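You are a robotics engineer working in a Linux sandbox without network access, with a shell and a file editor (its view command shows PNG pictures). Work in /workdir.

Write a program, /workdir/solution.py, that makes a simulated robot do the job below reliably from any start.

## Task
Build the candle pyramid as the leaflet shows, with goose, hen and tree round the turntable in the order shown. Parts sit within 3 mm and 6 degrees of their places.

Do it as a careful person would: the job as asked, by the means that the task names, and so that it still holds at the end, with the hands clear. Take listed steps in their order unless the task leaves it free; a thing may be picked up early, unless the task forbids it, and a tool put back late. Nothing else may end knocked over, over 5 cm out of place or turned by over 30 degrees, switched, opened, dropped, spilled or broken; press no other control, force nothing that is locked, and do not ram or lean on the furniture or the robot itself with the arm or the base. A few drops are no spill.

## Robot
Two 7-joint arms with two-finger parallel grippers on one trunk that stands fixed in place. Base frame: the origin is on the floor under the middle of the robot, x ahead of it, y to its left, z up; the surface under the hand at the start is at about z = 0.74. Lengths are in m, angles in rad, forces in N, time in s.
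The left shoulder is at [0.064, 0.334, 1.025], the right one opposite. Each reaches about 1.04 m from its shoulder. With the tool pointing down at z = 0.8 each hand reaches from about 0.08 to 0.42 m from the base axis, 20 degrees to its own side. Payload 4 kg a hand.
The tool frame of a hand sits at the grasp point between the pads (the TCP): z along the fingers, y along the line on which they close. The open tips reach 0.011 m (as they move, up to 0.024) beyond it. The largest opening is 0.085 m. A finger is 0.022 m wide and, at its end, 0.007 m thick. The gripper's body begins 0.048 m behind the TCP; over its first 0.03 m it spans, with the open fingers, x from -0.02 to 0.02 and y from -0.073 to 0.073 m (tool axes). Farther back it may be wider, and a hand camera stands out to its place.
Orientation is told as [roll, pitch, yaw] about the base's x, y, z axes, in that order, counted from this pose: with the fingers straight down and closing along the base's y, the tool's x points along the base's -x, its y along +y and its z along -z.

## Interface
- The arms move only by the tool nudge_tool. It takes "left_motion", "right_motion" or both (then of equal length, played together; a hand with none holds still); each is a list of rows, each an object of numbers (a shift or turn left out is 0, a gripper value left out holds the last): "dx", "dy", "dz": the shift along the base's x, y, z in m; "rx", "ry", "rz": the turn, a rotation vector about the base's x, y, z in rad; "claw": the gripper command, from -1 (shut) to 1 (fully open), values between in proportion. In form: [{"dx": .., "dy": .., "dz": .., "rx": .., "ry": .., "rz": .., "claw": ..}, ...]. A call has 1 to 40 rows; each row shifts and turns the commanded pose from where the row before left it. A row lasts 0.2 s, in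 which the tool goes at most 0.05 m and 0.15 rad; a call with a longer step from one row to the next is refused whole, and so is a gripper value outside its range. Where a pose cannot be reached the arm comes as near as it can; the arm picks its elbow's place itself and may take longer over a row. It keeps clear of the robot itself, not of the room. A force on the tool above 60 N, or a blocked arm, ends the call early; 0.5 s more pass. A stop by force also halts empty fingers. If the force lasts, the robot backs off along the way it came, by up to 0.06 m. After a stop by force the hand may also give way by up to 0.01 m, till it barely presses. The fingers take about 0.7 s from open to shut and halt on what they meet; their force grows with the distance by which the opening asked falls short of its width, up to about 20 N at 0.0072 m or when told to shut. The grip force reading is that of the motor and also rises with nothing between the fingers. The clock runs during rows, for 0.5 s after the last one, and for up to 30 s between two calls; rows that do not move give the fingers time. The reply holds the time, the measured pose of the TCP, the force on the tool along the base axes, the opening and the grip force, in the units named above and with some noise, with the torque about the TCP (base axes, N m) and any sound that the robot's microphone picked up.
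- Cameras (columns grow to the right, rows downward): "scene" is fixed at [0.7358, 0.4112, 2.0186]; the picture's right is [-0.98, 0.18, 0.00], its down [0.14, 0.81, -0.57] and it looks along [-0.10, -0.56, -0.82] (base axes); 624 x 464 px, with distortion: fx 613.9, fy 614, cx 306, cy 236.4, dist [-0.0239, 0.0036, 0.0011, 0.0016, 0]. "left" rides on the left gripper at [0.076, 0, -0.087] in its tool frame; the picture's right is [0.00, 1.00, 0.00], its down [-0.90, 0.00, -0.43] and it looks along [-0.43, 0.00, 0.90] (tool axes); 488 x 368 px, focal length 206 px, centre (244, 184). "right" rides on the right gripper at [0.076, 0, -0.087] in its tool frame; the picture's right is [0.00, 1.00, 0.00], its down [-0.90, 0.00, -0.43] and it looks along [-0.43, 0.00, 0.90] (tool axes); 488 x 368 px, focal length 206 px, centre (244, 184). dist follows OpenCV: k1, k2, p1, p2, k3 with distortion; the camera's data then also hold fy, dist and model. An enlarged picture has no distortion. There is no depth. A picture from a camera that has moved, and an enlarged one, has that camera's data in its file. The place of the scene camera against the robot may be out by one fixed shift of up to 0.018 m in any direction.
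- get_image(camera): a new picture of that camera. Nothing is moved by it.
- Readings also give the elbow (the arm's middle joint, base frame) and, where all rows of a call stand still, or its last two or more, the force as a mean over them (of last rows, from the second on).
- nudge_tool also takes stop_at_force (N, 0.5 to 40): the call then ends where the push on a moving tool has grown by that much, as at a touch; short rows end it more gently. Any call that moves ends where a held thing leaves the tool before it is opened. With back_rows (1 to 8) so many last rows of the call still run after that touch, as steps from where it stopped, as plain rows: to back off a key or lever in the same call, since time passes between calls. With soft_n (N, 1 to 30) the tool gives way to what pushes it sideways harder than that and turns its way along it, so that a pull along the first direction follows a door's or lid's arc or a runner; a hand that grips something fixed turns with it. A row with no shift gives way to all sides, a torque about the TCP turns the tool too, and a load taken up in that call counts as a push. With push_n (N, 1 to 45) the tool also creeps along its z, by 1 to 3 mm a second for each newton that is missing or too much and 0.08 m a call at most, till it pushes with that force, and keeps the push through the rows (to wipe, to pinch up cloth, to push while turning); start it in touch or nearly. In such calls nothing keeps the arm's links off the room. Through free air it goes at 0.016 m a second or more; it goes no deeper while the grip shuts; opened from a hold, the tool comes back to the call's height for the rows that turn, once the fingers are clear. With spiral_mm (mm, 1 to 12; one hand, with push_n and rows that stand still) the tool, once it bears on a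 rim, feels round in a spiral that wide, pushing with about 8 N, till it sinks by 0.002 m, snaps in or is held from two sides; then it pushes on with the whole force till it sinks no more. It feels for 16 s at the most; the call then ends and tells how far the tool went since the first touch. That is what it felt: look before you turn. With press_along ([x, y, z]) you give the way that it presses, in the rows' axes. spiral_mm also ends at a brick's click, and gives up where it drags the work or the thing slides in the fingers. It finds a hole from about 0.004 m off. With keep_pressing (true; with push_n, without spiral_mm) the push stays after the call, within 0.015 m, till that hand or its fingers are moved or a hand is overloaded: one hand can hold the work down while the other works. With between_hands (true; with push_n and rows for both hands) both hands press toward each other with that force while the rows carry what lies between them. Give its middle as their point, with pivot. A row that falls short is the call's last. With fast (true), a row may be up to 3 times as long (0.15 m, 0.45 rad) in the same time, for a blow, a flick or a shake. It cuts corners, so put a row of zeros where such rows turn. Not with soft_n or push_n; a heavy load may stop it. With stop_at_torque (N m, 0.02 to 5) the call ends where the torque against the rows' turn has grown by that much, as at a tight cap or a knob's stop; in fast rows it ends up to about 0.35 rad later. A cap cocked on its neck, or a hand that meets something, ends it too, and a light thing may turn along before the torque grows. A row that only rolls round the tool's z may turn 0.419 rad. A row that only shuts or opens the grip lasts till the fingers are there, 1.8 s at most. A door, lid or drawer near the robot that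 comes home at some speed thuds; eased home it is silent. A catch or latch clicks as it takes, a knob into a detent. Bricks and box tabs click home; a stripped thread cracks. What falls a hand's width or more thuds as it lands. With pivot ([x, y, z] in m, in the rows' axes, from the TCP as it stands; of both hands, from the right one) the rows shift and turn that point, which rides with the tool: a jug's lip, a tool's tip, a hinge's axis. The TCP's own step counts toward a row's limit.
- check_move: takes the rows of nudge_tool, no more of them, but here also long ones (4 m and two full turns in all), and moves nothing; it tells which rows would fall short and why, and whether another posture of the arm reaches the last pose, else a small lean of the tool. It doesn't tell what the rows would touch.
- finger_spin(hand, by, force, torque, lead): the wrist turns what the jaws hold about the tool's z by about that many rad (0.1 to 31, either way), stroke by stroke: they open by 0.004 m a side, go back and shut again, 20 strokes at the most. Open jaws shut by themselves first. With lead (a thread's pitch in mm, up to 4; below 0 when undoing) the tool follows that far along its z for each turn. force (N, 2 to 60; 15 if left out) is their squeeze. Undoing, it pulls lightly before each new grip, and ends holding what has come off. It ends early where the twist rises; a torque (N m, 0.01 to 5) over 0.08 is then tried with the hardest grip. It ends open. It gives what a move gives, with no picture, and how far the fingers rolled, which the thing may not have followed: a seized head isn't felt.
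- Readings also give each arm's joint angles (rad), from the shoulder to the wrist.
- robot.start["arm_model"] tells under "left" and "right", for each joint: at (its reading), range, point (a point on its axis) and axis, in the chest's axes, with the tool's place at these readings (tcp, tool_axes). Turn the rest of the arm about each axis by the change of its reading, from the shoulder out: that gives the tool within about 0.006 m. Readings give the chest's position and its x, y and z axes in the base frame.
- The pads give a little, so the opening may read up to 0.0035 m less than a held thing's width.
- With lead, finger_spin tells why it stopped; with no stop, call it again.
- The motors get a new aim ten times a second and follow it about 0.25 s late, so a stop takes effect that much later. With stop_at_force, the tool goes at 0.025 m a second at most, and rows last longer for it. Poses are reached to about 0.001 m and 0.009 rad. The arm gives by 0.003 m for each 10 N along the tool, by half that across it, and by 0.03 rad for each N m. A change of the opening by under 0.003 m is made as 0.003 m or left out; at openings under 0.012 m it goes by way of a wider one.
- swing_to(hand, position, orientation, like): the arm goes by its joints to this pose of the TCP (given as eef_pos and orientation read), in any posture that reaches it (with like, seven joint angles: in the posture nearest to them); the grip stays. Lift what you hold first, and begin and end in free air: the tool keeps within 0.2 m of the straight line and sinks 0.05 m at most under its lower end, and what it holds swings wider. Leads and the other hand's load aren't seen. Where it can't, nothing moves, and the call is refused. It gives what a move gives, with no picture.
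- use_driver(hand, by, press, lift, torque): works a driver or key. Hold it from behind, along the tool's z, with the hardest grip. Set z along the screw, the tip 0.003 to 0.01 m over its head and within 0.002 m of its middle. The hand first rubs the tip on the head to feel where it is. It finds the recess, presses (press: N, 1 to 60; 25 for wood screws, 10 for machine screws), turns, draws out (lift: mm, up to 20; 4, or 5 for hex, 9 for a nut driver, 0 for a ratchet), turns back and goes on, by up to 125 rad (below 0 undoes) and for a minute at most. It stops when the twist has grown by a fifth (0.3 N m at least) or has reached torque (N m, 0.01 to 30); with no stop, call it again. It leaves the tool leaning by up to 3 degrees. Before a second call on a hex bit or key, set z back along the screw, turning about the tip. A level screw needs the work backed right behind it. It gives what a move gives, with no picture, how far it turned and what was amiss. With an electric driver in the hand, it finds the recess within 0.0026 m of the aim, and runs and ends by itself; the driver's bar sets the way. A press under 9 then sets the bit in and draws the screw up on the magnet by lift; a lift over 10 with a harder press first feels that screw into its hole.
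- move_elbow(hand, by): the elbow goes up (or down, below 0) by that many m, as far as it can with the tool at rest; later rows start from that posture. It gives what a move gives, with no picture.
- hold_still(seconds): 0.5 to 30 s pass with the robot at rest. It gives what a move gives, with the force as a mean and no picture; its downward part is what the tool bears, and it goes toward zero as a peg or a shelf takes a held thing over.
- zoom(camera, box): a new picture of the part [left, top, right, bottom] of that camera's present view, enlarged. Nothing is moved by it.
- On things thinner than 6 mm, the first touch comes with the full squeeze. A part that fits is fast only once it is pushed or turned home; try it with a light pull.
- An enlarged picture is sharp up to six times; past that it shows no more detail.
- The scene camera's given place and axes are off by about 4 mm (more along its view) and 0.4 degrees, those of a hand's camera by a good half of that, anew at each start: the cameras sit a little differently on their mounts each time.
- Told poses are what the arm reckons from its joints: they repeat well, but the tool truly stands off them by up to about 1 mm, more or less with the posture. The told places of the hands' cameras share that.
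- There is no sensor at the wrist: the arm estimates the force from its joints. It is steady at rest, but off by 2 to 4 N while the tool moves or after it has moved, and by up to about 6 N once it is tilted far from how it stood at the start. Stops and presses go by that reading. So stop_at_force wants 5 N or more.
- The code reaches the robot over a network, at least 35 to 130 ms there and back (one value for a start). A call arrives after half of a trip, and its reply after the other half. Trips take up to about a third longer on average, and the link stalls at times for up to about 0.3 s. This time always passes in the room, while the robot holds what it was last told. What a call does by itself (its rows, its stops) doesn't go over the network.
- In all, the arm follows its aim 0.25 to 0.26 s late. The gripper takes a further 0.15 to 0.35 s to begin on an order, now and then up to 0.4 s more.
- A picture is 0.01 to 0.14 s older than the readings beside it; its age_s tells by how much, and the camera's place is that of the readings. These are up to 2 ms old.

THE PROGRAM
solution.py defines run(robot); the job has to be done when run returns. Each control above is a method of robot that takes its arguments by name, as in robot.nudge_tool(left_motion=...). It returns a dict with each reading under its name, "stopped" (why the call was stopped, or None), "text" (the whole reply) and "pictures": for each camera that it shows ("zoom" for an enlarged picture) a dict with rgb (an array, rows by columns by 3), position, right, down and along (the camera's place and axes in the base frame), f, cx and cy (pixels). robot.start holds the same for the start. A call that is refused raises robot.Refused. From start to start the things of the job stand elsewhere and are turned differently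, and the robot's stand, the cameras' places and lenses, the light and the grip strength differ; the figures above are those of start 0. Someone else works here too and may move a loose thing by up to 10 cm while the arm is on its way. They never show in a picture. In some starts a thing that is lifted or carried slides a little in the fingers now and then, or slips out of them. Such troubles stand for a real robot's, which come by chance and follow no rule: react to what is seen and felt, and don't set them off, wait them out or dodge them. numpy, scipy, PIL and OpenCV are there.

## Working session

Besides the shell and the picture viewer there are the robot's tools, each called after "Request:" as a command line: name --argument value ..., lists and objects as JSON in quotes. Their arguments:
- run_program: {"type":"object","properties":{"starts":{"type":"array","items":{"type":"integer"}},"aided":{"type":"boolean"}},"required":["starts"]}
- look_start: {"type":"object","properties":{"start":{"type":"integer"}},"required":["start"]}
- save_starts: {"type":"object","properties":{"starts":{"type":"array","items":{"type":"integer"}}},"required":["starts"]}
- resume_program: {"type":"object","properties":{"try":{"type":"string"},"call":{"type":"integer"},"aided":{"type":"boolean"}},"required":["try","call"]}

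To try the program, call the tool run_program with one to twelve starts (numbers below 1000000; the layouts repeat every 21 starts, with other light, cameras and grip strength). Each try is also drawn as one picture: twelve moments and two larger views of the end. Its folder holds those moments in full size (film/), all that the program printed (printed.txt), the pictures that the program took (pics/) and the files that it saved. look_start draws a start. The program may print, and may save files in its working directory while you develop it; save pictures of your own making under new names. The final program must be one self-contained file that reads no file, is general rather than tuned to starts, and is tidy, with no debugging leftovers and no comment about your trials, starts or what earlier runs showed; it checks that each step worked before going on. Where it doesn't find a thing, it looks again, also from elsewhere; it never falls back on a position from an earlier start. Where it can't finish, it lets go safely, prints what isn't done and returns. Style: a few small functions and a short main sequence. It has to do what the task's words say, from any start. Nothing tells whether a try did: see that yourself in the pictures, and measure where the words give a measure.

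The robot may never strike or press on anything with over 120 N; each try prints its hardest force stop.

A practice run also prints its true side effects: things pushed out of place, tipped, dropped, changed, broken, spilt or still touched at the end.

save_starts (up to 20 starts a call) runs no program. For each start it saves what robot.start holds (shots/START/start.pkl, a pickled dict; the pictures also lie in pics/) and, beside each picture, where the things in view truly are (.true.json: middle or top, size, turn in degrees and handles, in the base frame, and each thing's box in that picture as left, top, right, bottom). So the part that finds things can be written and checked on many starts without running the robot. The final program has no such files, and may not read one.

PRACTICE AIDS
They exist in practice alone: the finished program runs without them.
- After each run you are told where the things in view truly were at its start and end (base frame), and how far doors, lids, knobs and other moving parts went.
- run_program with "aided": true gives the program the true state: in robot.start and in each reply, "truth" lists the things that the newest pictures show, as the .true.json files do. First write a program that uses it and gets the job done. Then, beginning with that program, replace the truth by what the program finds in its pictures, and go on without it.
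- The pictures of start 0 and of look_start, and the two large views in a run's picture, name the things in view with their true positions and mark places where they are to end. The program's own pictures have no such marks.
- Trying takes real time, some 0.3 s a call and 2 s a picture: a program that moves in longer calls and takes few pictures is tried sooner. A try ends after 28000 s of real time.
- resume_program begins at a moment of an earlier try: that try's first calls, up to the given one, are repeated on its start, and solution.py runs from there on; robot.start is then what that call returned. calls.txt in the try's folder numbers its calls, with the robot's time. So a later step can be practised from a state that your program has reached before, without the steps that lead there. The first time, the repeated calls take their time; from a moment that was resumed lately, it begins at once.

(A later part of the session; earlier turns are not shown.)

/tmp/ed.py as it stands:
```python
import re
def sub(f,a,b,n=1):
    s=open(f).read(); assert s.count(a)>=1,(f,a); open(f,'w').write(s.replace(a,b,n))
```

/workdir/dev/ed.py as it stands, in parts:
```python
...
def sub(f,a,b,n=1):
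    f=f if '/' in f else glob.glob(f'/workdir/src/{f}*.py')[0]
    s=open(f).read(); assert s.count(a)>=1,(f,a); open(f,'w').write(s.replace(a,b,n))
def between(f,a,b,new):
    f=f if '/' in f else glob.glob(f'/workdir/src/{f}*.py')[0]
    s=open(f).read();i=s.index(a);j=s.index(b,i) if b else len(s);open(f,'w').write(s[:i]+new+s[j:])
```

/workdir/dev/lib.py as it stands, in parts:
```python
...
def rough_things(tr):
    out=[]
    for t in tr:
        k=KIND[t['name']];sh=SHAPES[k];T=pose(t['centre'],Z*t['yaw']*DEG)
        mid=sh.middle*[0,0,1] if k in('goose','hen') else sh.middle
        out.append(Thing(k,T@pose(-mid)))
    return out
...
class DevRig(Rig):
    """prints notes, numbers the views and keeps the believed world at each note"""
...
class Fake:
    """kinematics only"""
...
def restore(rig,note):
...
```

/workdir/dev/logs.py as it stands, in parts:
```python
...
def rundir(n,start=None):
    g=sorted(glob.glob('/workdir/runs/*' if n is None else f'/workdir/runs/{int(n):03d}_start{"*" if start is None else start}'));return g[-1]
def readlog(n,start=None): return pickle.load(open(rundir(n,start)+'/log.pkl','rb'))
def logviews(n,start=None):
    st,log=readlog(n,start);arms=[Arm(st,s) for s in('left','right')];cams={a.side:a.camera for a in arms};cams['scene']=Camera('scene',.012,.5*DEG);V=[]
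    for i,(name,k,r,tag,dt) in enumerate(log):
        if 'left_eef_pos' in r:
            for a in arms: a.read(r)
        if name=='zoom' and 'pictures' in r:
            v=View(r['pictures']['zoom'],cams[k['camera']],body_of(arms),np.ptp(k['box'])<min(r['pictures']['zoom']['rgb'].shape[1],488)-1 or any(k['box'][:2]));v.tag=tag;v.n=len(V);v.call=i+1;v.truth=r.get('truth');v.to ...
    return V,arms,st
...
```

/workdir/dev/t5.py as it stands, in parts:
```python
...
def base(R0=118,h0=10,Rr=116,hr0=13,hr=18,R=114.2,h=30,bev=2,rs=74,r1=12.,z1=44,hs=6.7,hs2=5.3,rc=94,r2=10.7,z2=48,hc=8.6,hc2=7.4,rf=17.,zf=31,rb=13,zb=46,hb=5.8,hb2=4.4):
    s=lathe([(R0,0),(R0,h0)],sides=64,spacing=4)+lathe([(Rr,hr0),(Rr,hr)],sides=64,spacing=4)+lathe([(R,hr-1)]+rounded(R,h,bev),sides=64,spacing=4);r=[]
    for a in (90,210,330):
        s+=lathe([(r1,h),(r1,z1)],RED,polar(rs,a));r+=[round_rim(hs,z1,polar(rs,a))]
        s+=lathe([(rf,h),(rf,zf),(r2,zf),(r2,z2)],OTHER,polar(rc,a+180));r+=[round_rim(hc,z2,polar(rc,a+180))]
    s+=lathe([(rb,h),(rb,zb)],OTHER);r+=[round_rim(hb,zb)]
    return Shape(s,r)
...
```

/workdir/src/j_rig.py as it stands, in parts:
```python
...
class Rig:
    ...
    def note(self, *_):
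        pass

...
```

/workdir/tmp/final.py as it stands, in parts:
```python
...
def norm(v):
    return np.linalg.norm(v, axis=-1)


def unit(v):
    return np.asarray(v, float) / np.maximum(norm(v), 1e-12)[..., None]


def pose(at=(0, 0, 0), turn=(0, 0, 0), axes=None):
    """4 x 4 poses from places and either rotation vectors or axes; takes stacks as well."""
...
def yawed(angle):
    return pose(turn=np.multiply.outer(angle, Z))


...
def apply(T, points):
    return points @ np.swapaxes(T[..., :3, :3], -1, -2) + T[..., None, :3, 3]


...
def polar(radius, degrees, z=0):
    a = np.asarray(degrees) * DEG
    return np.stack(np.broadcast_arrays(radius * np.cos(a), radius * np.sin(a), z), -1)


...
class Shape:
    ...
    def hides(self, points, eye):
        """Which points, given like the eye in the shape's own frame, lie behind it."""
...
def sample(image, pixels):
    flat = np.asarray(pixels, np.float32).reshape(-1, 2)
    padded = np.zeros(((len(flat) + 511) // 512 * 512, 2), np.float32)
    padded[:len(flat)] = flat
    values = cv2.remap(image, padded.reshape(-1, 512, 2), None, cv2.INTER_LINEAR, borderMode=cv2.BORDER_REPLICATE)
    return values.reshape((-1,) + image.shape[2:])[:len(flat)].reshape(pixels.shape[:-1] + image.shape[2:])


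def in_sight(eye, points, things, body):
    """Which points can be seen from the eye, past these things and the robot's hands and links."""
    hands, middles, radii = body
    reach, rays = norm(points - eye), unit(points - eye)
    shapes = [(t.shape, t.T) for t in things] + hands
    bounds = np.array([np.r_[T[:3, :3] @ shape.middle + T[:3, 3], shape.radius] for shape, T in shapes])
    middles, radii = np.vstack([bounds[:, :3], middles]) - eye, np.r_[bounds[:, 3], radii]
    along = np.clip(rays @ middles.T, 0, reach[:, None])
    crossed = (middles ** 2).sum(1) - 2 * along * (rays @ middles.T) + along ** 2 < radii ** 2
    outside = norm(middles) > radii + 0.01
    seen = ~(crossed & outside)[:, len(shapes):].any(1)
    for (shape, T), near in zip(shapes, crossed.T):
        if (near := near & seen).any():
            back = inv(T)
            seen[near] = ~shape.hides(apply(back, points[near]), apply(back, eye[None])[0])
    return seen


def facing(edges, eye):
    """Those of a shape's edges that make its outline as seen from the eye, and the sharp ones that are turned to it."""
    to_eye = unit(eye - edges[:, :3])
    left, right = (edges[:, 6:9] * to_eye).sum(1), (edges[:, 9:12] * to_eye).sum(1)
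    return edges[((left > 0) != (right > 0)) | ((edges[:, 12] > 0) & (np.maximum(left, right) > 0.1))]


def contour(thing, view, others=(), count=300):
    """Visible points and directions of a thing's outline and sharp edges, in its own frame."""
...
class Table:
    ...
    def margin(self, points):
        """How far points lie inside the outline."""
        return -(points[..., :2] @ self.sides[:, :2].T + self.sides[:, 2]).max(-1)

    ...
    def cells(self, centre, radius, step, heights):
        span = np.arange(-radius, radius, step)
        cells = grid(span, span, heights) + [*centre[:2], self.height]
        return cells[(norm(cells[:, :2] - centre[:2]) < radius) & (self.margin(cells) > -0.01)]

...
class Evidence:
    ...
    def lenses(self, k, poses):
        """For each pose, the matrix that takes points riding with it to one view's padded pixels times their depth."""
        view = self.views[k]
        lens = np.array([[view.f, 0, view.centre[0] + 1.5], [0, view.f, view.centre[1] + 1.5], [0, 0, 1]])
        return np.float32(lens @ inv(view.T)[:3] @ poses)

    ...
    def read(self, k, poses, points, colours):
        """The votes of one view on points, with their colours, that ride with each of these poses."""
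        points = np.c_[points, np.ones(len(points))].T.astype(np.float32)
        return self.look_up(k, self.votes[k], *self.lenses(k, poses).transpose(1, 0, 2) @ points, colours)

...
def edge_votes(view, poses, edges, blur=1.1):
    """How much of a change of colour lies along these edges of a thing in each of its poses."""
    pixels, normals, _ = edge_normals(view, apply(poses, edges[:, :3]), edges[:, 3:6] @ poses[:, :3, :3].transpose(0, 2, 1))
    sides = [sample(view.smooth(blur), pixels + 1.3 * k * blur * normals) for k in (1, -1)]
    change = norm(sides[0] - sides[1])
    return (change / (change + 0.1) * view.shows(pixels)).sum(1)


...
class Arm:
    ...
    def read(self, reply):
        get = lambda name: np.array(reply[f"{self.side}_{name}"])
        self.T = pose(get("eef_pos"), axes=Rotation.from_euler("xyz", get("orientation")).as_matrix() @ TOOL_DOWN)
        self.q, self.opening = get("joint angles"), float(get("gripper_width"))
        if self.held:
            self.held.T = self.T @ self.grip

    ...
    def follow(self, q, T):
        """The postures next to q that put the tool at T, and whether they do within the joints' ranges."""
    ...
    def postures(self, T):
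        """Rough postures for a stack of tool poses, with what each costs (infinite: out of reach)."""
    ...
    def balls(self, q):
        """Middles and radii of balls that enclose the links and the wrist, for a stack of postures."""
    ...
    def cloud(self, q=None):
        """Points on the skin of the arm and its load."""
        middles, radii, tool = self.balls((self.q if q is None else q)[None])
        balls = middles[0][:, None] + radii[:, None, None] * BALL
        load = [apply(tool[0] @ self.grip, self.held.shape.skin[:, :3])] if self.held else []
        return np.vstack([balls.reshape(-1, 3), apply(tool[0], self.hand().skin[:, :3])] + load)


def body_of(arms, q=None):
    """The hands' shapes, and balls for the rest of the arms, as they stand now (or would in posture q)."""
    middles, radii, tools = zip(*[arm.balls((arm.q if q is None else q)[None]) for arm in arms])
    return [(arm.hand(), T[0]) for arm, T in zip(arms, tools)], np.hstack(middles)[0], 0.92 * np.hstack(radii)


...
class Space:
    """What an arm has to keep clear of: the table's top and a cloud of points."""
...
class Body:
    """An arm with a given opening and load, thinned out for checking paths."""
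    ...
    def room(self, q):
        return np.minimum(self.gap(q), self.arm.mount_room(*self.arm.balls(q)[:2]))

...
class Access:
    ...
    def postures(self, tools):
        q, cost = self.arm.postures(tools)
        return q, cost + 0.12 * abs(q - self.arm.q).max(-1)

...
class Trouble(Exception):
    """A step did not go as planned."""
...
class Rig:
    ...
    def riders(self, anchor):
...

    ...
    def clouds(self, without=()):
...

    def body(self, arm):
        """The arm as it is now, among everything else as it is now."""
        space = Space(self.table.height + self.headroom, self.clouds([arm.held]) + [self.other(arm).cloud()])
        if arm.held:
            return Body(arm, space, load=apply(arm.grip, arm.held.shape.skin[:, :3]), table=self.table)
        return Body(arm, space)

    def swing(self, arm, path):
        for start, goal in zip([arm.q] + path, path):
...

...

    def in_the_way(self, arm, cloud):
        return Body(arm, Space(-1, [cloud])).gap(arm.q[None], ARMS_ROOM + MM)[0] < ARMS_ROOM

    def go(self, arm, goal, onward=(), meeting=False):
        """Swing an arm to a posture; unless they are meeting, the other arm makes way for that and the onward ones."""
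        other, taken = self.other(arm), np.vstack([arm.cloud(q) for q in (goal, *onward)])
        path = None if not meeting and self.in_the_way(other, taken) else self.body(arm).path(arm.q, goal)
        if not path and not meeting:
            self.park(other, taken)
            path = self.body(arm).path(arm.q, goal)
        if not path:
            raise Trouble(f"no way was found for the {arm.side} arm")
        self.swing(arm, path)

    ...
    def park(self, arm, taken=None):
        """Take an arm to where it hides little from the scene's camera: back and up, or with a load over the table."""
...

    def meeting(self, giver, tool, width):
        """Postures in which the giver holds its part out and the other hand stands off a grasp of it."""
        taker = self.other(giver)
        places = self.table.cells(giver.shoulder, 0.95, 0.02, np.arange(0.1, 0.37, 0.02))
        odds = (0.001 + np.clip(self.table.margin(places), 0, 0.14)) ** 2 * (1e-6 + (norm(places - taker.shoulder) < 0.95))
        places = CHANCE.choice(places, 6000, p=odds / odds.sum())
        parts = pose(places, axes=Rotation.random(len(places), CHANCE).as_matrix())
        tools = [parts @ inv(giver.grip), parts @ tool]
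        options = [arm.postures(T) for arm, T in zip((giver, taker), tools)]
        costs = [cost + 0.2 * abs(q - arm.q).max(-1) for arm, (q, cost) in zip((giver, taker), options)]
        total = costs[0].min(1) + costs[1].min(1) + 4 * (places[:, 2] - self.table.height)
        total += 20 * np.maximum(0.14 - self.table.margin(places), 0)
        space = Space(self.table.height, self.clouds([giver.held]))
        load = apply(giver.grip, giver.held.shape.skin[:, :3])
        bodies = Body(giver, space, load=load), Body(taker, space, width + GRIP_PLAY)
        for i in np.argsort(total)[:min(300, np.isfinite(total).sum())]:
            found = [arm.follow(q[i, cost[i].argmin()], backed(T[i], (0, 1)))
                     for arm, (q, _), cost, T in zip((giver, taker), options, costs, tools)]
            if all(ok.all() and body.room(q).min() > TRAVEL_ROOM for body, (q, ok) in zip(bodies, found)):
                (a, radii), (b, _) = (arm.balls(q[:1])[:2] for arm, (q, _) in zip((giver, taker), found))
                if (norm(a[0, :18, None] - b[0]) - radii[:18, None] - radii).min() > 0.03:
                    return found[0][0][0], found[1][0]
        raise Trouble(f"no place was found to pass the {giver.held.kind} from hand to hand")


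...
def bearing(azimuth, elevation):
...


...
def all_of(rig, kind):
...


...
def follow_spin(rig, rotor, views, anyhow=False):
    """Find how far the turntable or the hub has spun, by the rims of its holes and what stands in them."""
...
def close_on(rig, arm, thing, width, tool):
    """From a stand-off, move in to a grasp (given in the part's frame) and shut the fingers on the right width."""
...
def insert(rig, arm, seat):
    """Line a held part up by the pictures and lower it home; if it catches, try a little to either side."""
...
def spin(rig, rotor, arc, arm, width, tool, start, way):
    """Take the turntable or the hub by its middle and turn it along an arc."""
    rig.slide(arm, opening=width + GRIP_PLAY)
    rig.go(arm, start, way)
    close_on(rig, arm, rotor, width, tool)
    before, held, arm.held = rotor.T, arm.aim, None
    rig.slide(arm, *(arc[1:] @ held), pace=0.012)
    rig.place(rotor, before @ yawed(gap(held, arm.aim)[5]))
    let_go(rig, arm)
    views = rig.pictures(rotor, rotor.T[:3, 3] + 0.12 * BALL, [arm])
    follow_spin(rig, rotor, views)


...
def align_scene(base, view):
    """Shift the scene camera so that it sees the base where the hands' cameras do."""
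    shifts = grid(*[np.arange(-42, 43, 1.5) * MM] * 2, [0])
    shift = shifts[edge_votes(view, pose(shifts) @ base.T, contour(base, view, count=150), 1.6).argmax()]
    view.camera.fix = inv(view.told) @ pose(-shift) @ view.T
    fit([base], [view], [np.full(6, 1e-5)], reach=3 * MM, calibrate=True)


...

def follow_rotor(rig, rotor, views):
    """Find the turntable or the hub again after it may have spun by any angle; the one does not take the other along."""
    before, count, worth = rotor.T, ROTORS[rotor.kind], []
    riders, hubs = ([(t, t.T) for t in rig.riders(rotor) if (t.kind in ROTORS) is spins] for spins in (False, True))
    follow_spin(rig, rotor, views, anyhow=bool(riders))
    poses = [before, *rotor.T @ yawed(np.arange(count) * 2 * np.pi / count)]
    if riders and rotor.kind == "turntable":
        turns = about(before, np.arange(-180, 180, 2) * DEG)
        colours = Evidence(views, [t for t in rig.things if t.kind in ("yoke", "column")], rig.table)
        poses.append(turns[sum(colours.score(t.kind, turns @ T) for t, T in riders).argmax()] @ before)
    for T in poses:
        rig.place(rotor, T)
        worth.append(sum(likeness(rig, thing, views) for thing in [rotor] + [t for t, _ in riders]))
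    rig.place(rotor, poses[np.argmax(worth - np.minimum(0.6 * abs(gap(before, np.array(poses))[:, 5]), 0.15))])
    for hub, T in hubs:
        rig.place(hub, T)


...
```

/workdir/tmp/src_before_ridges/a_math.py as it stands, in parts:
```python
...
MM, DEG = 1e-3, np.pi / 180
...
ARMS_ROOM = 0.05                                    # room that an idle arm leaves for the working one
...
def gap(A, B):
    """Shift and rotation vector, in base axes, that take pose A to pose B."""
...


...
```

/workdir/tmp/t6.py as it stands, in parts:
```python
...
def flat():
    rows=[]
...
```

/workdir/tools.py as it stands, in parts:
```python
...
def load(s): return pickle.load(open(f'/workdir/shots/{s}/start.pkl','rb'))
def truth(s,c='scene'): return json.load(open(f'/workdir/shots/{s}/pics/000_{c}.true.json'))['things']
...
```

View /workdir/tmp/v.png

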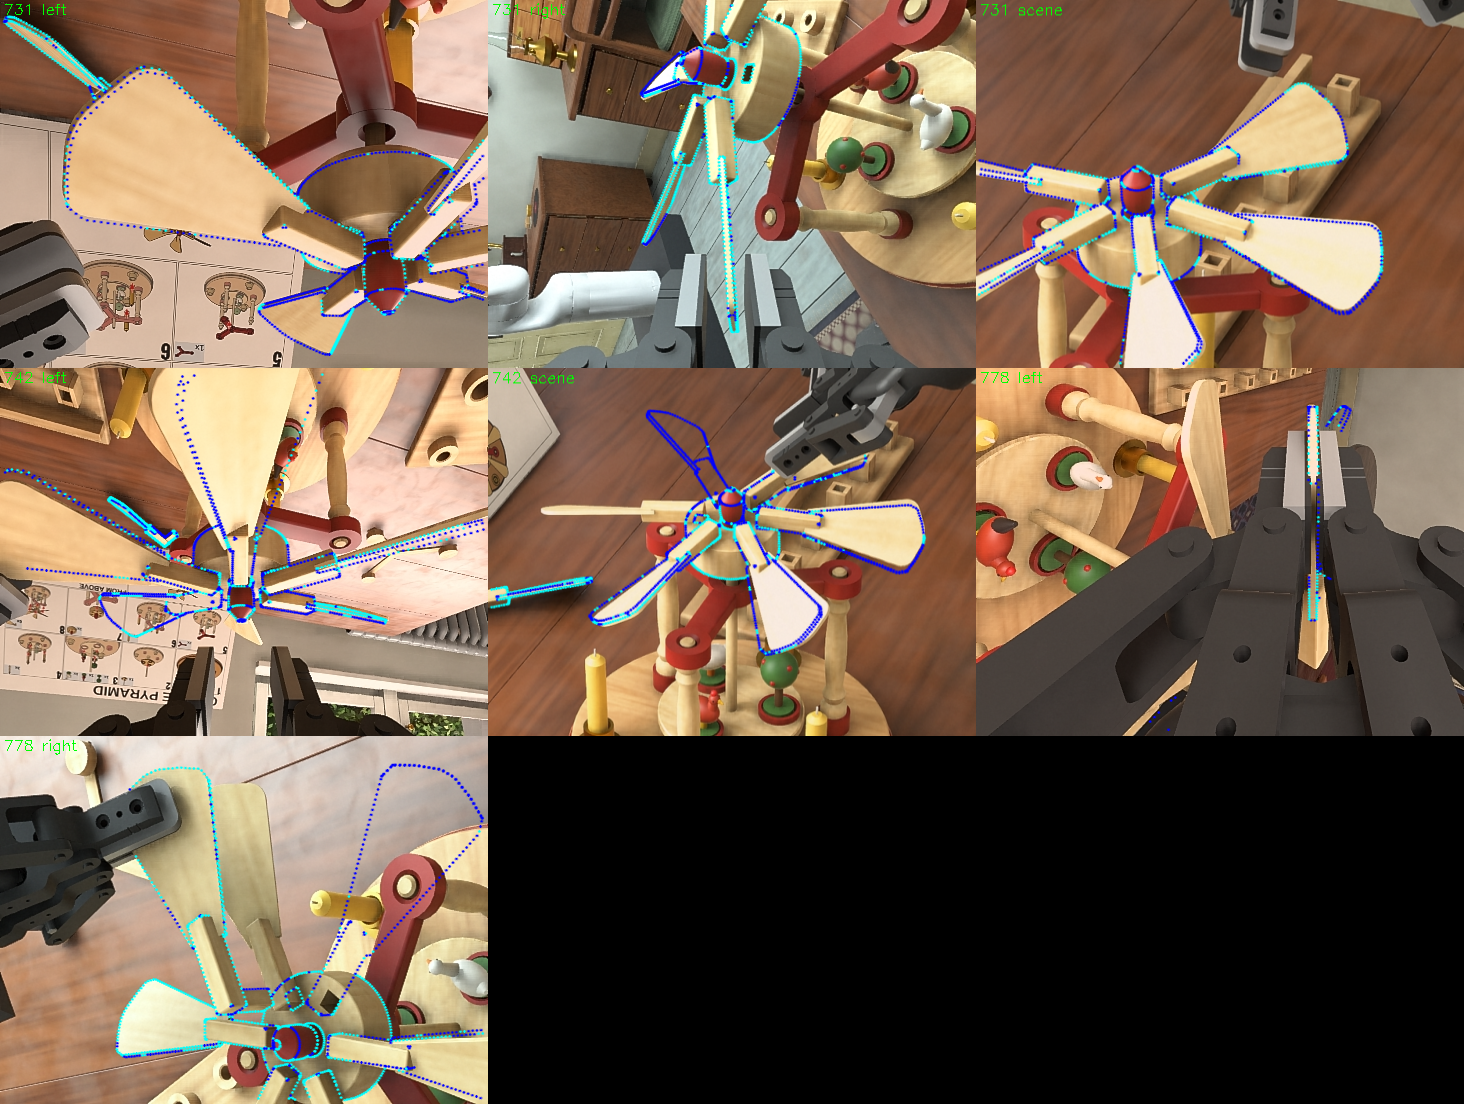

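```bash
cd /workdir && export OPENBLAS_NUM_THREADS=1; cat dev/ed.py; cat > dev/k1.py <<'E'
exec(open('/workdir/dev/logs.py').read())
def hid(rig,pts):
    eye=np.array(rig.lenses['scene']['position']);return 1-in_sight(eye,pts,[],body_of(rig.arms)).mean()
for n in list(range(20))+[39]:
    st=load(n) if n<20 else readlog(21,39)[0]
    W=rough_things(truth(n%21));base=[t for t in W if t.kind=='base'][0]
    rig=DevRig(Fake(st));rig.out=sys.stdout;rig.headroom=HEADROOM;rig.things=[]
    pts=np.vstack([apply(t.T,t.shape.skin[::len(t.shape.skin)//20,:3]) for t in W]);bp=apply(base.T,base.shape.skin[::40,:3])
    t0=time.time()
    for a in rig.arms: rig.park(a)
    a=(hid(rig,bp),hid(rig,pts));c=rig.robot.clock
    rig.things=[base]
    for x in rig.arms: rig.park(x)
    print(n,np.round(rig.lenses['scene']['position'],2),'base/kit hidden %.2f %.2f'%a,'then %.2f %.2f'%(hid(rig,bp),hid(rig,pts)),'clock %.0f %.0f'%(c,rig.robot.clock),'%.1fs'%(time.time()-t0))
E
sed -n 1,30p tools.py; timeout 500 python3 dev/k1.py
```

```text
import glob
def sub(f,a,b,n=1):
    f=f if '/' in f else glob.glob(f'/workdir/src/{f}*.py')[0]
    s=open(f).read(); assert s.count(a)>=1,(f,a); open(f,'w').write(s.replace(a,b,n))
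def between(f,a,b,new):
    f=f if '/' in f else glob.glob(f'/workdir/src/{f}*.py')[0]
    s=open(f).read();i=s.index(a);j=s.index(b,i) if b else len(s);open(f,'w').write(s[:i]+new+s[j:])
import pickle,cv2,numpy as np,json
def load(s): return pickle.load(open(f'/workdir/shots/{s}/start.pkl','rb'))
def truth(s,c='scene'): return json.load(open(f'/workdir/shots/{s}/pics/000_{c}.true.json'))['things']
def save(n,rgb): cv2.imwrite(n,rgb[...,::-1])
def montage(ims,cols):
    h=max(i.shape[0] for i in ims);w=max(i.shape[1] for i in ims)
    rows=(len(ims)+cols-1)//cols
    M=np.zeros((rows*h,cols*w,3),np.uint8)
    for k,i in enumerate(ims): M[k//cols*h:k//cols*h+i.shape[0],k%cols*w:k%cols*w+i.shape[1]]=i
    return M
0 [0.74 0.41 2.02] base/kit hidden 0.00 0.00 then 0.00 0.00 clock 5 7 0.2s
1 [ 0.42 -0.47  1.73] base/kit hidden 0.00 0.00 then 0.00 0.00 clock 6 7 0.1s
2 [0.49 0.78 1.66] base/kit hidden 0.00 0.00 then 0.00 0.00 clock 5 6 0.2s
3 [0.18 1.37 2.06] base/kit hidden 0.00 0.00 then 0.00 0.00 clock 10 11 0.2s
4 [ 0.51 -0.57  1.71] base/kit hidden 0.00 0.00 then 0.00 0.00 clock 7 9 0.2s
5 [0.64 0.53 1.76] base/kit hidden 0.00 0.00 then 0.00 0.00 clock 5 7 0.2s
6 [0.44 0.76 1.66] base/kit hidden 0.00 0.00 then 0.00 0.00 clock 5 7 0.2s
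7 [ 0.81 -0.08  1.56] base/kit hidden 0.00 0.00 then 0.00 0.00 clock 4 6 0.2s
8 [0.41 0.7  1.75] base/kit hidden 0.00 0.00 then 0.00 0.00 clock 7 8 0.2s
9 [0.57 0.32 1.68] base/kit hidden 0.00 0.00 then 0.00 0.00 clock 4 6 0.2s
10 [0.45 0.7  1.7 ] base/kit hidden 0.00 0.00 then 0.00 0.00 clock 5 6 0.2s
11 [0.76 0.35 1.67] base/kit hidden 0.00 0.00 then 0.00 0.00 clock 5 6 0.2s
12 [0.3  0.68 1.68] base/kit hidden 0.00 0.00 then 0.00 0.00 clock 4 5 0.2s
13 [0.41 0.81 1.54] base/kit hidden 0.00 0.00 then 0.00 0.00 clock 6 8 0.3s
14 [ 0.79 -0.18  1.43] base/kit hidden 0.00 0.00 then 0.00 0.00 clock 5 6 0.2s
15 [0.23 0.93 1.46] base/kit hidden 0.00 0.00 then 0.00 0.00 clock 4 6 0.2s
16 [ 0.86 -0.47  1.67] base/kit hidden 0.00 0.00 then 0.00 0.00 clock 5 6 0.2s
17 [0.07 0.84 1.43] base/kit hidden 0.00 0.00 then 0.00 0.00 clock 8 9 0.2s
18 [ 0.44 -0.53  1.72] base/kit hidden 0.00 0.00 then 0.00 0.00 clock 6 9 0.2s
19 [0.13 1.19 1.66] base/kit hidden 0.00 0.00 then 0.00 0.00 clock 10 11 0.2s
39 [0.11 0.62 1.58] base/kit hidden 1.00 0.96 then 1.00 0.96 clock 5 7 0.2s
```

```bash
cd /workdir && export OPENBLAS_NUM_THREADS=1; cp -r src tmp/src_before21 && python3 - <<'E'
import sys;sys.path.insert(0,'dev')
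from ed import *
sub('d_view','''    values = cv2.remap(''','''    values = cv2.remap(''')
sub('d_view','padded = np.zeros(((len(flat) + 511) // 512 * 512, 2), np.float32)','padded = np.zeros(((len(flat) // 512 + 1) * 512, 2), np.float32)')
between('d_view','def in_sight(','def facing(','''def crossing(eye, points, middles, radii):
    """Which balls (of each set, if there are several) each line from the eye to a point passes through."""
    middles, reach = middles - eye, norm(points - eye)[:, None]
    ahead = unit(points - eye) @ np.swapaxes(middles, -1, -2)
    along = np.clip(ahead, 0, reach)
    return (middles ** 2).sum(-1)[..., None, :] - 2 * along * ahead + along ** 2 < radii ** 2


def in_sight(eye, points, things, body):
    """Which points can be seen from the eye, past these things and the robot's hands and links."""
    hands, middles, radii = body
    shapes = [(t.shape, t.T) for t in things] + hands
    bounds = np.array([np.r_[T[:3, :3] @ shape.middle + T[:3, 3], shape.radius] for shape, T in shapes])
    middles, radii = np.vstack([bounds[:, :3], middles]), np.r_[bounds[:, 3], radii]
    crossed, outside = crossing(eye, points, middles, radii), norm(middles - eye) > radii + 0.01
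    seen = ~(crossed & outside)[:, len(shapes):].any(1)
    for (shape, T), near in zip(shapes, crossed.T):
        if (near := near & seen).any():
            back = inv(T)
            seen[near] = ~shape.hides(apply(back, points[near]), apply(back, eye[None])[0])
    return seen


''')
between('j_rig','    def go(self','    def meeting(','''    def go(self, arm, goal, onward=(), meeting=False, swept=()):
        """Swing an arm to a posture; unless they meet, the other makes way for that, the onward ones and swept clouds."""
        other, taken = self.other(arm), np.vstack([arm.cloud(q) for q in (goal, *onward)] + list(swept))
        path = None if not meeting and self.in_the_way(other, taken) else self.body(arm).path(arm.q, goal)
        if not path and not meeting:
            self.park(other, taken)
            path = not self.in_the_way(other, taken) and self.body(arm).path(arm.q, goal)
        if not path:
            raise Trouble(f"no way was found for the {arm.side} arm")
        self.swing(arm, path)

    def hiding(self, arm, q):
        """What share of the workplace an arm hides from the scene's camera in each of these postures."""
        eye, along = (np.array(self.lenses["scene"][key]) for key in ("position", "along"))
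        middle = self.things[0].T[:3, 3] if self.things else eye + along * (TABLE - eye[2]) / along[2]
        marks = [polar(radius, np.arange(0, 360, 36), z) for radius, z in ((0.08, 0), (0.08, 0.2), (0.25, 0), (0.45, 0))]
        return crossing(eye, middle + np.vstack(marks), *arm.balls(q)[:2]).any(2).mean(1)

    def travel(self, arm, tools, costs=0.0, taken=None, shyness=0.0):
        """Take the tool to the best of these poses that is clear of the taken space; False if it can get to none."""
        body = self.body(arm)
        q, cost = arm.postures(tools)
        cost = cost + np.reshape(costs, (-1, 1)) + 0.4 * abs(q - arm.q).max(-1)
        order = np.argsort(cost, axis=None)[:min(2400, np.isfinite(cost).sum())]
        if shyness:
            order = order[np.argsort(cost.flat[order] + shyness * self.hiding(arm, q.reshape(-1, 7)[order]))]
        kept = Body(arm, Space(-1, [self.other(arm).cloud() if taken is None else taken]))
        tries = 0
        for batch in np.array_split(order, len(order) // 24 + 1) if len(order) else ():
            goals, ok = arm.follow(q.reshape(-1, 7)[batch], tools[batch // q.shape[1]])
            ok &= (body.room(goals) > TRAVEL_ROOM) & (kept.gap(goals, ARMS_ROOM + MM) > ARMS_ROOM)
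            if ok.any():
                with contextlib.suppress(Refusal):
                    if path := body.path(arm.q, goals[ok][0]):
                        self.swing(arm, path)
                        return True
                if (tries := tries + 1) > 3:
                    break
        return False

    def park(self, arm, taken=None):
        """Take an arm to where it hides little from the scene's camera: back and up, or with a load over the table."""
        places = arm.shoulder + polar(0.36, np.sign(arm.shoulder[1]) * np.arange(-40, 101, 20), 0.1)
        if arm.held:
            places = self.table.cells(arm.shoulder, 0.9, 0.1, [0.2])
            places = places[self.table.margin(places) > 0.1]
        turns = pose(turn=np.outer((0, -0.6), Y))[:, None] @ yawed(np.arange(0, 360, 30) * DEG)
        tools = pose(places[:, None, None], axes=turns[..., :3, :3] @ TOOL_DOWN).reshape(-1, 4, 4)
        eye, along = (np.array(self.lenses["scene"][key]) for key in ("position", "along"))
        ways = unit((self.things[0].T[:3, 3] - eye) if self.things else along)
        aside = np.arccos(unit(tools[:, :3, 3] - 0.15 * tools[:, :3, 2] - eye) @ ways)
        self.travel(arm, tools, 8 * np.maximum(0.55 - aside, 0), taken, shyness=12)

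''')
E
cat > dev/k1.py <<'E'
exec(open('/workdir/dev/logs.py').read())
def hid(rig,pts):
    eye=np.array(rig.lenses['scene']['position']);return 1-in_sight(eye,pts,[],body_of(rig.arms)).mean()
S=[load(n) for n in range(20)];R=np.random.default_rng(0);out=[]
cams=[np.array(s['pictures']['scene']['position']) for s in S]
for it in range(150):
    n=it%20;st=S[n] if it else readlog(21,39)[0]
    W=rough_things(truth(n if it else 18));base=[t for t in W if t.kind=='base'][0]
    rig=DevRig(Fake(st));rig.out=sys.stdout;rig.headroom=HEADROOM;rig.things=[]
    if it>=20:
        aim=np.mean([t.T[:3,3] for t in W],0)+R.normal(size=3)*[.05,.05,0];a0=np.arctan2(*(-aim[1::-1]))/DEG
        eye=aim+R.uniform(.85,1.35)*bearing(a0+R.choice([-1,1])*R.uniform(25,80),R.uniform(35,62))
        rig.lenses['scene'].update(position=eye,along=unit(aim-eye))
        if hid(rig,np.array([aim]))>0: continue
    pts=np.vstack([apply(t.T,t.shape.skin[::len(t.shape.skin)//20,:3]) for t in W]);bp=apply(base.T,base.shape.skin[::40,:3])
    t0=time.time()
    if len(sys.argv)>1: rig.hiding=lambda a,q:0
    for a in rig.arms: rig.park(a)
    a=(hid(rig,bp),hid(rig,pts));c=rig.robot.clock
    rig.things=[base]
    for x in rig.arms: rig.park(x)
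    b=(hid(rig,bp),hid(rig,pts));out.append(a+b+(c,time.time()-t0))
    if max(a+b)>.15 or not it:print(it,np.round(rig.lenses['scene']['position'],2),'base/kit hidden %.2f %.2f'%a,'then %.2f %.2f'%b,[x.q.round(1) for x in rig.arms][0])
print(len(out),np.mean(out,0))
E
timeout 280 python3 dev/k1.py old | tail -1 & timeout 280 python3 dev/k1.py; wait
```

```text
0 [0.11 0.62 1.58] base/kit hidden 0.00 0.00 then 0.00 0.00 [ 0.7  0.1  0.   1.5 -0.   1.5  1.9]
0 t=0 c=0 refused
0 t=0 c=0 refused
117 [0.0784 0.0835 0.0784 0.0835 4.9557 0.1841]
0 t=0 c=0 refused
0 t=0 c=0 refused
0 t=0 c=0 refused
0 t=0 c=0 refused
107 [-0.29  0.25  1.66] base/kit hidden 0.00 0.26 then 0.00 0.29 [ 0.7  0.1  0.   1.5 -0.   1.5 -1.2]
0 t=0 c=0 refused
0 t=0 c=0 refused
134 [-0.59  0.25  1.52] base/kit hidden 0.00 0.20 then 0.00 0.18 [ 0.7  0.1  0.   1.5 -0.   1.5 -1.2]
117 [0.     0.0067 0.     0.0068 5.3792 0.4027]
```

```bash
cd /workdir && export OPENBLAS_NUM_THREADS=1; grep -n "_ROOM =\|_ROOM,\|^PATIENCE\|^HOVER\|^STAND_OFF" src/a_math.py; python3 - <<'E'
import sys;sys.path.insert(0,'dev')
from ed import *
sub('j_rig','''    def body(self, arm):
        """The arm as it is now, among everything else as it is now."""
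        space = Space(''','''    def body(self, arm, space=None):
        """The arm as it is now, in this space or else among everything as it is now."""
        space = space or Space(''')
sub('j_rig','''    def in_the_way(self, arm, cloud):
        return Body(arm, Space(-1, [cloud])).gap(arm.q[None], ARMS_ROOM + MM)[0] < ARMS_ROOM''','''    def in_the_way(self, arm, cloud, room=ARMS_ROOM):
        return self.body(arm, Space(-1, [cloud])).gap(arm.q[None], room + MM)[0] < room''')
sub('j_rig','path = not self.in_the_way(other, taken) and','path = not self.in_the_way(other, taken, ARMS_ROOM / 3) and')
sub('j_rig','kept = Body(arm, Space(-1, [self.other','kept = self.body(arm, Space(-1, [self.other')
sub('k_task','''    rig.go(arm, start, way)
    close_on(rig, arm, rotor''','''    rig.go(arm, start, way, swept=[apply(T @ t.T, t.shape.skin[:, :3]) for T in arc for t in rig.riders(rotor)])
    close_on(rig, arm, rotor''')
sub('k_task','''    follow_spin(rig, rotor, views)
    rig.note("spin"''','''    follow_rotor(rig, rotor, views)
    rig.note("spin"''')
sub('l_survey','''    shift = shifts[edge_votes(view, pose(shifts) @ base.T, contour(base, view, count=150), 1.6).argmax()]
''','''    votes = edge_votes(view, pose(shifts) @ base.T, contour(base, view, count=150), 1.6)
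    shift = shifts[(votes - 20 * norm(shifts)).argmax()]
''')
E
cat > dev/k2.py <<'E'
"""follow_rotor on logged measures: does it keep the right turn?"""
exec(open('/workdir/dev/logs.py').read())
for a in sys.argv[1:]:
    run,start=a.split(':');V,_,st=logviews(run,start);N=pickle.load(open(rundir(run,start)+'/notes.pkl','rb'));fresh=False;res=[]
    for i,n in enumerate(N):
        w=n['line'].split()
        if w[3]=='plan': fresh=True
        kind=w[3]=='spin' and w[4].split('(')[0] or w[3]=='measure' and fresh and w[4].split('(')[0] in FIGURES+('vane',) and w[5].split('(')[0]
        if not kind: continue
        fresh=False;rig=DevRig(Fake(st));rig.out=open('/dev/null','w');restore(rig,n)
        vs=[V[k] for k in n['views']]
        for v in vs: v.camera.fix=n['fix'][v.camera.name]
        rot=all_of(rig,kind)[0]
        if not rig.riders(rot): continue
        T=rot.T;t0=time.time();got=[];rig.note=lambda *a:got.append(a) if a[0]=='riders' else 0
        follow_rotor(rig,rot,vs);worth,ang=np.array(got[0][2]),got[0][3];far=abs(ang)>30
        res.append(f"{w[0]}{'S' if w[3]=='spin' else ''}{kind[0]}{len(rig.riders(rot))}:{gap(T,rot.T)[5]/DEG:.0f}({worth[~far].max()-worth[far].max():.2f},{time.time()-t0:.0f}s)")
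    print(a,' '.join(res),flush=True)
E
timeout 550 python3 dev/k2.py 21:40 21:33 21:34 21:38 19:31 > tmp/o1.txt & timeout 550 python3 dev/k2.py 20:27 20:28 20:29 19:53 19:56; wait; cat tmp/o1.txt
```

```text
23:TRAVEL_ROOM = 0.02                                  # room kept round the arm and its load on the way
24:GRIP_ROOM = 2.2 * MM                                # room kept round the fingers as they take or leave a part
26:STAND_OFF = 0.055                                   # how far back from a part the hand stops to look
27:HOVER = 0.022                                       # how far over its seat's mouth a part is first held
32:PATIENCE = 40                                       # actions without progress before giving up; setbacks count thrice
33:ARMS_ROOM = 0.05                                    # room that an idle arm leaves for the working one
34:HANDS_ROOM = 6 * MM                                 # room kept between the two hands
20:27 167t1:0(0.82,1s) 200t2:0(1.81,1s) 503h1:0(0.69,1s) 534h2:0(0.50,1s) 560Sh3:0(0.04,1s) 577h3:0(0.57,1s) 582h3:0(0.53,1s) 627h4:0(0.68,1s) 683h5:0(0.48,1s)
20:28 161t1:0(0.98,1s) 165t1:0(0.96,1s) 197t2:0(1.53,1s) 485h1:0(0.64,1s) 523h2:0(0.59,1s) 564h3:0(0.23,0s) 610h4:0(0.71,1s) 636Sh5:0(0.03,1s) 665h5:0(0.69,1s) 686h5:0(0.14,1s)
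20:29 140St1:0(0.68,1s) 160t1:0(0.76,1s) 198t2:0(0.97,1s) 530h1:0(0.55,0s) 559h2:0(0.47,1s) 585Sh3:0(0.12,1s) 603h3:0(0.82,1s) 660h4:0(0.91,1s) 705h5:0(0.59,1s)
19:53 151t1:0(0.94,1s) 175t2:0(1.60,1s) 592h1:0(0.50,1s) 624h2:0(0.58,1s) 674h3:0(0.47,1s) 702Sh4:0(0.14,1s) 731h4:0(1.41,1s) 757Sh5:0(-0.09,1s) 793h5:0(0.18,1s) 798h5:0(0.09,1s)
19:56 221t1:0(0.67,1s) 249t2:0(1.29,1s) 589h1:0(0.39,1s) 622h2:0(0.38,1s) 673h3:0(-0.01,1s) 698Sh4:0(0.27,1s) 733h4:120(-0.25,1s) 737h4:120(-0.30,1s) 765Sh5:0(-0.12,1s) 795h5:0(0.50,1s) 799h5:0(0.34,1s)
21:40 156St1:0(0.73,0s) 196t1:0(0.90,1s) 224t2:0(1.57,2s) 559h1:0(0.52,0s) 612h2:0(0.94,1s) 656h3:0(0.62,1s) 717h4:0(0.06,1s) 742Sh5:0(-0.08,1s) 778h5:-60(-0.95,1s) 782h5:0(0.03,1s) 864h5:0(0.17,1s)
21:33 153t1:0(0.81,1s) 187t2:0(1.18,1s) 516h1:0(0.23,1s) 566h2:0(0.25,0s) 608h3:0(0.46,1s) 658h4:0(0.81,1s) 698Sh5:0(0.25,1s) 726h5:0(0.28,1s)
21:34 153t1:0(0.76,1s) 188t2:0(1.23,1s) 523h1:0(0.59,1s) 560h2:0(0.33,0s) 584Sh3:0(0.03,1s) 602h3:0(0.06,1s) 644h4:0(-0.01,1s) 697h5:0(0.49,1s)
21:38 146t1:0(1.09,1s) 175t2:0(1.58,2s) 473h1:0(0.46,0s) 500h2:0(0.52,0s) 523Sh3:0(0.22,1s) 541h3:0(0.49,1s) 546h3:0(0.34,1s) 587h4:0(0.60,1s) 641h5:0(0.62,1s) 645h5:0(0.52,1s)
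19:31 170t1:0(0.78,1s) 200t2:0(1.45,1s) 554h1:0(0.62,1s) 603h2:0(0.51,1s) 647h3:0(0.35,1s) 694h4:0(0.07,1s) 889h5:0(0.36,1s)
```

```bash
cd /workdir && cat src/e_fit.py; sed -n 150,250p src/f_find.py
```

```text
# ---------------------------------------------------------------- fitting shapes to pictures

class Thing:
    """A thing in the room and what is believed of its pose."""

    def __init__(self, kind, T, seat=None):
        self.kind, self.shape, self.T = kind, SHAPES[kind], np.array(T)
        self.match, self.mismatch, self.score = 0.0, 0.0, 0.0
        self.seat, self.failures, self.cramped = seat, 0, None


def twist_rows(points, pull, origin):
    return np.c_[pull, np.cross(points - origin, pull)]


def fit(things, views, spreads, others=(), reach=4 * MM, calibrate=False):
    """Move the things till their edges lie on the pictures' edges, and return the poses' standard errors.

    A spread tells how far a pose may be out (three shifts, three turns, base axes). Where several
    views are given each may slip a little, and with calibrate their cameras are corrected too.
    """
    cameras = list(dict.fromkeys(v.camera for v in views)) if calibrate else []
    slipping = views if len(views) > 1 else []
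    items = list(things) + cameras + slipping
    column = {id(item): slice(6 * k, 6 * k + 6) for k, item in enumerate(items)}
    slips = [VIEW_SLIP * (0.4 if calibrate else 1)] * len(slipping)
    prior = np.concatenate(list(spreads) + [c.spread for c in cameras] + slips) ** -2.0
    total, information = np.zeros(len(prior)), np.diag(prior)
    for view in views:
        view.slip = np.eye(4)
    for stage in np.geomspace(reach, 0.7 * MM, 2 + max(1, int(2 * np.log2(reach / MM)))):
        rows, offsets, strengths, scales = [], [], [], []
        for thing, view in itertools.product(things, views):
            edges = contour(thing, view, list(things) + list(others), 150 if stage > 1.5 * MM else 300)
            if len(edges) < 5:
                continue
            points = apply(thing.T, edges[:, :3])
            pixels, normals, pull = edge_normals(view, points, edges[:, 3:] @ thing.T[:3, :3].T)
            span = max(3.0, stage * np.median(norm(pull)))
            J, eye = np.zeros((len(points), len(prior))), view.T
            J[:, column[id(thing)]] = twist_rows(points, pull, thing.T[:3, 3])
            if slipping:
                J[:, column[id(view)]] = -twist_rows(points, pull, eye[:3, 3])
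            if calibrate:
                J[:, column[id(view.camera)]] = -twist_rows(points, pull, eye[:3, 3]) @ np.kron(np.eye(2), eye[:3, :3])
            offset, strength = find_edges(view, pixels, normals, span)
            rows.append(J), offsets.append(offset), strengths.append(strength), scales.append(np.full(len(J), span))
        if not rows:
            break
        J, offsets, strengths, scales = map(np.concatenate, (rows, offsets, strengths, scales))
        step, information = robust_step(J, offsets, strengths, scales, prior, total)
        total += step
        for thing in things:
            thing.T = moved(thing.T, step[column[id(thing)]])
        for view in slipping:
            view.slip = moved(view.T, step[column[id(view)]]) @ inv(view.T) @ view.slip
        for camera in cameras:
            camera.fix = camera.fix @ moved(np.eye(4), step[column[id(camera)]])
    for thing in things:
        thing.match, thing.mismatch = match(thing, views, list(things) + list(others))
    for view in views:
        view.slip = np.eye(4)
    return np.sqrt(np.diag(np.linalg.inv(information)))[:6 * len(things)].reshape(-1, 6)


def robust_step(J, offsets, strengths, scales, prior, total):
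    """Least squares in which each point follows its likeliest edge and strays count for little."""
    step = np.zeros(len(prior))
    trust = strengths / (strengths + 3 * EDGE_FLOOR)
    for width in (0.6, 0.5, 0.4, 0.3, 0.25, 0.2):
        errors = (offsets - (J @ step)[:, None]) / (width * scales[:, None])
        weights = trust / (1 + errors ** 2) ** 2
        pick = np.arange(len(J)), weights.argmax(1)
        weight = weights[pick] / (2 * width * scales) ** 2
        information = (J.T * weight) @ J + np.diag(prior)
        step = np.linalg.solve(information, J.T @ (weight * offsets[pick]) - prior * total)
    return step, information


def match(thing, views, others=(), slack=0.35 * MM):
    """The shares of a thing's visible edges that the pictures bear out and belie; both are low if few are seen."""
    hits = [np.zeros(0, bool)]
    for view in views:
        edges = contour(thing, view, others)
        if len(edges):
            pixels, normals, pull = edge_normals(view, apply(thing.T, edges[:, :3]), edges[:, 3:] @ thing.T[:3, :3].T)
            span = max(1.0, slack * np.median(norm(pull)))
            offsets, strengths = find_edges(view, pixels, normals, 3 * span)
            hits.append(((abs(offsets) < span) & (strengths > 1.5 * EDGE_FLOOR)).any(1))
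    hits = np.concatenate(hits)
    return hits.sum() / (len(hits) + 12), (~hits).sum() / (len(hits) + 12)
                ends.append([sums[:80].argmin(), 100 + sums[100:].argmax()])
            if (total := np.diff(sums[ends[-1]])[0]) > best:
                best, corners = total, apply(turn, grid(span[ends[-1]], span[ends[-2]], [0]))
        self.sides = ConvexHull((centre + 0.01 * corners)[:, :2]).equations


class Evidence:
    """What some pictures tell by their colours, apart from the things that are known already."""

    def __init__(self, views, things, table):
        self.views, self.things, self.table = views, things, table
        self.votes = [votes_of(view, things, table) for view in views]
        self.ground = np.full((800, 800), table.height)
        for thing in things:
            if thing.kind in ("base", "stand", "rack") or thing.kind == "turntable" and thing.seat:
                points = apply(thing.T, thing.shape.skin[thing.shape.skin[:, 2] < 0.05, :3])
                np.maximum.at(self.ground, self.under(points), points[:, 2] - MM)

    @staticmethod
    def under(points):
        cells = (points[..., :2] / (4 * MM) + 400).astype(int).clip(0, 799)
        return cells[..., 0], cells[..., 1]

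    def lift(self, kind, poses):
        """How far a kind in each of these poses hovers over the table and the flat things on it."""
        hull = SHAPES[kind].hull
        points = apply(poses, np.vstack([hull[::len(hull) // 40 + 1], probes_of(kind)[0][0][:30]]))
        return (points[..., 2] - self.ground[self.under(points)]).min(1)

    def lenses(self, k, poses):
        """For each pose, the matrix that takes points riding with it to one view's padded pixels times their depth."""
        view = self.views[k]
        lens = np.array([[view.f, 0, view.centre[0] + 1.5], [0, view.f, view.centre[1] + 1.5], [0, 0, 1]])
        return np.float32(lens @ inv(view.T)[:3] @ poses)

    def look_up(self, k, maps, x, y, depth, layers):
        scale = 1 / np.maximum(depth, np.float32(MM))
        x, y = ((v * scale).clip(0, size + 1).astype(np.int32) for v, size in zip((x, y), self.views[k].size.tolist()))
        return maps.ravel().take((y * maps.shape[1] + x) * maps.shape[2] + layers) * np.float32(0.01)

    def read(self, k, poses, points, colours):
        """The votes of one view on points, with their colours, that ride with each of these poses."""
        points = np.c_[points, np.ones(len(points))].T.astype(np.float32)
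        return self.look_up(k, self.votes[k], *self.lenses(k, poses).transpose(1, 0, 2) @ points, colours)

    def in_view(self, k, kind, poses):
        """Which of these poses of a kind one view shows, and from which of WAYS."""
        view, middles = self.views[k], poses[:, :3, :3] @ SHAPES[kind].middle + poses[:, :3, 3]
        i = np.nonzero(view.shows(view.project(middles)[0], -20))[0]
        return i, (np.einsum("ij,ijk->ik", view.T[:3, 3] - middles[i], poses[i, :3, :3]) @ WAYS.T).argmax(1)

    def at(self, points, colour, least=-1):
        """The pictures' mean vote on a colour at these points; weak where few of them can tell."""
        votes = np.vstack([self.read(k, np.eye(4)[None], points, colour) for k in range(len(self.views))])
        return np.maximum(votes, least).sum(0) / ((votes != 0).sum(0) + 0.3 * len(self.views) ** 0.5)

    def score(self, kind, poses, count=None):
        """How well each pose of a kind fills out a patch of its colours, with none to spare (1 at best)."""
        sums = np.zeros((2, 2, len(poses)))
        for k in range(len(self.views)):
            i, ways = self.in_view(k, kind, poses)
            for outer, (points, colours, weights) in enumerate(probes_of(kind) if len(i) else ()):
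                votes = self.read(k, poses[i], points[:count], colours[:count])
                weights = weights[ways, :count] * (votes != 0)
                sums[outer][:, i] += (weights * (np.maximum(votes, 0) if outer else votes)).mean(1), weights.mean(1)
        inside, outside = sums[:, 0] / (sums[:, 1] + [[0.06 * len(self.views) ** 0.5], [0.01]])
        return inside - 0.7 * outside


class KeenEvidence(Evidence):
    """Evidence that also heeds unexplained edges, and so tells wood that lies on wood."""

    def __init__(self, views, things, table):
        super().__init__(views, things, table)
        self.ridges = {k: ridges_of(view, things, table) for k, view in enumerate(views) if view.enlarged}

    def at(self, points, colour, least=-1):
        total, count = 0, 1
        for k, ridges in self.ridges.items():
            near = cv2.dilate(np.uint8(ridges.max(-1)), np.ones((7, 7), np.uint8))[..., None]
            votes = self.read(k, np.eye(4)[None], points, colour)[0]
            pixels = self.lenses(k, np.eye(4)) @ np.c_[points, np.ones(len(points))].T
            total, count = total + self.look_up(k, near, *pixels, 0) * (votes > -0.1) * (votes != 0), count + (votes != 0)
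        return np.maximum(super().at(points, colour, least), 0.6 * total / count)

    def score(self, kind, poses, count=None):
        sums = np.zeros((2, len(poses)))
        for k, ridges in self.ridges.items():
            i, ways = self.in_view(k, kind, poses)
            lenses, rows = self.lenses(k, poses[i]), outlines_of(kind)[ways].transpose(0, 2, 1)
            points, runs = lenses[..., :3] @ rows[:, :3] + lenses[..., 3:], lenses[..., :3] @ rows[:, 3:]
            slants = slant_of((runs[:, :2] * points[:, 2:] - points[:, :2] * runs[:, 2:]).transpose(0, 2, 1))
            on, told = (self.look_up(k, maps, *points.transpose(1, 0, 2), layer)
                        for maps, layer in ((ridges, slants), (self.votes[k], 0)))
            sums[:, i] += on.mean(1), (told != 0).mean(1)
        return super().score(kind, poses, count) + 2 * sums[0] / (sums[1] + 1)


def guesses(kind, evidence, centre, radius, count=20000):
    """Random poses at rest or leaning, each with a point of its most telling colour where that colour is seen."""
    skin, colour, loose = SHAPES[kind].skin, TELLING.get(kind, WOOD), kind in RESTS
```

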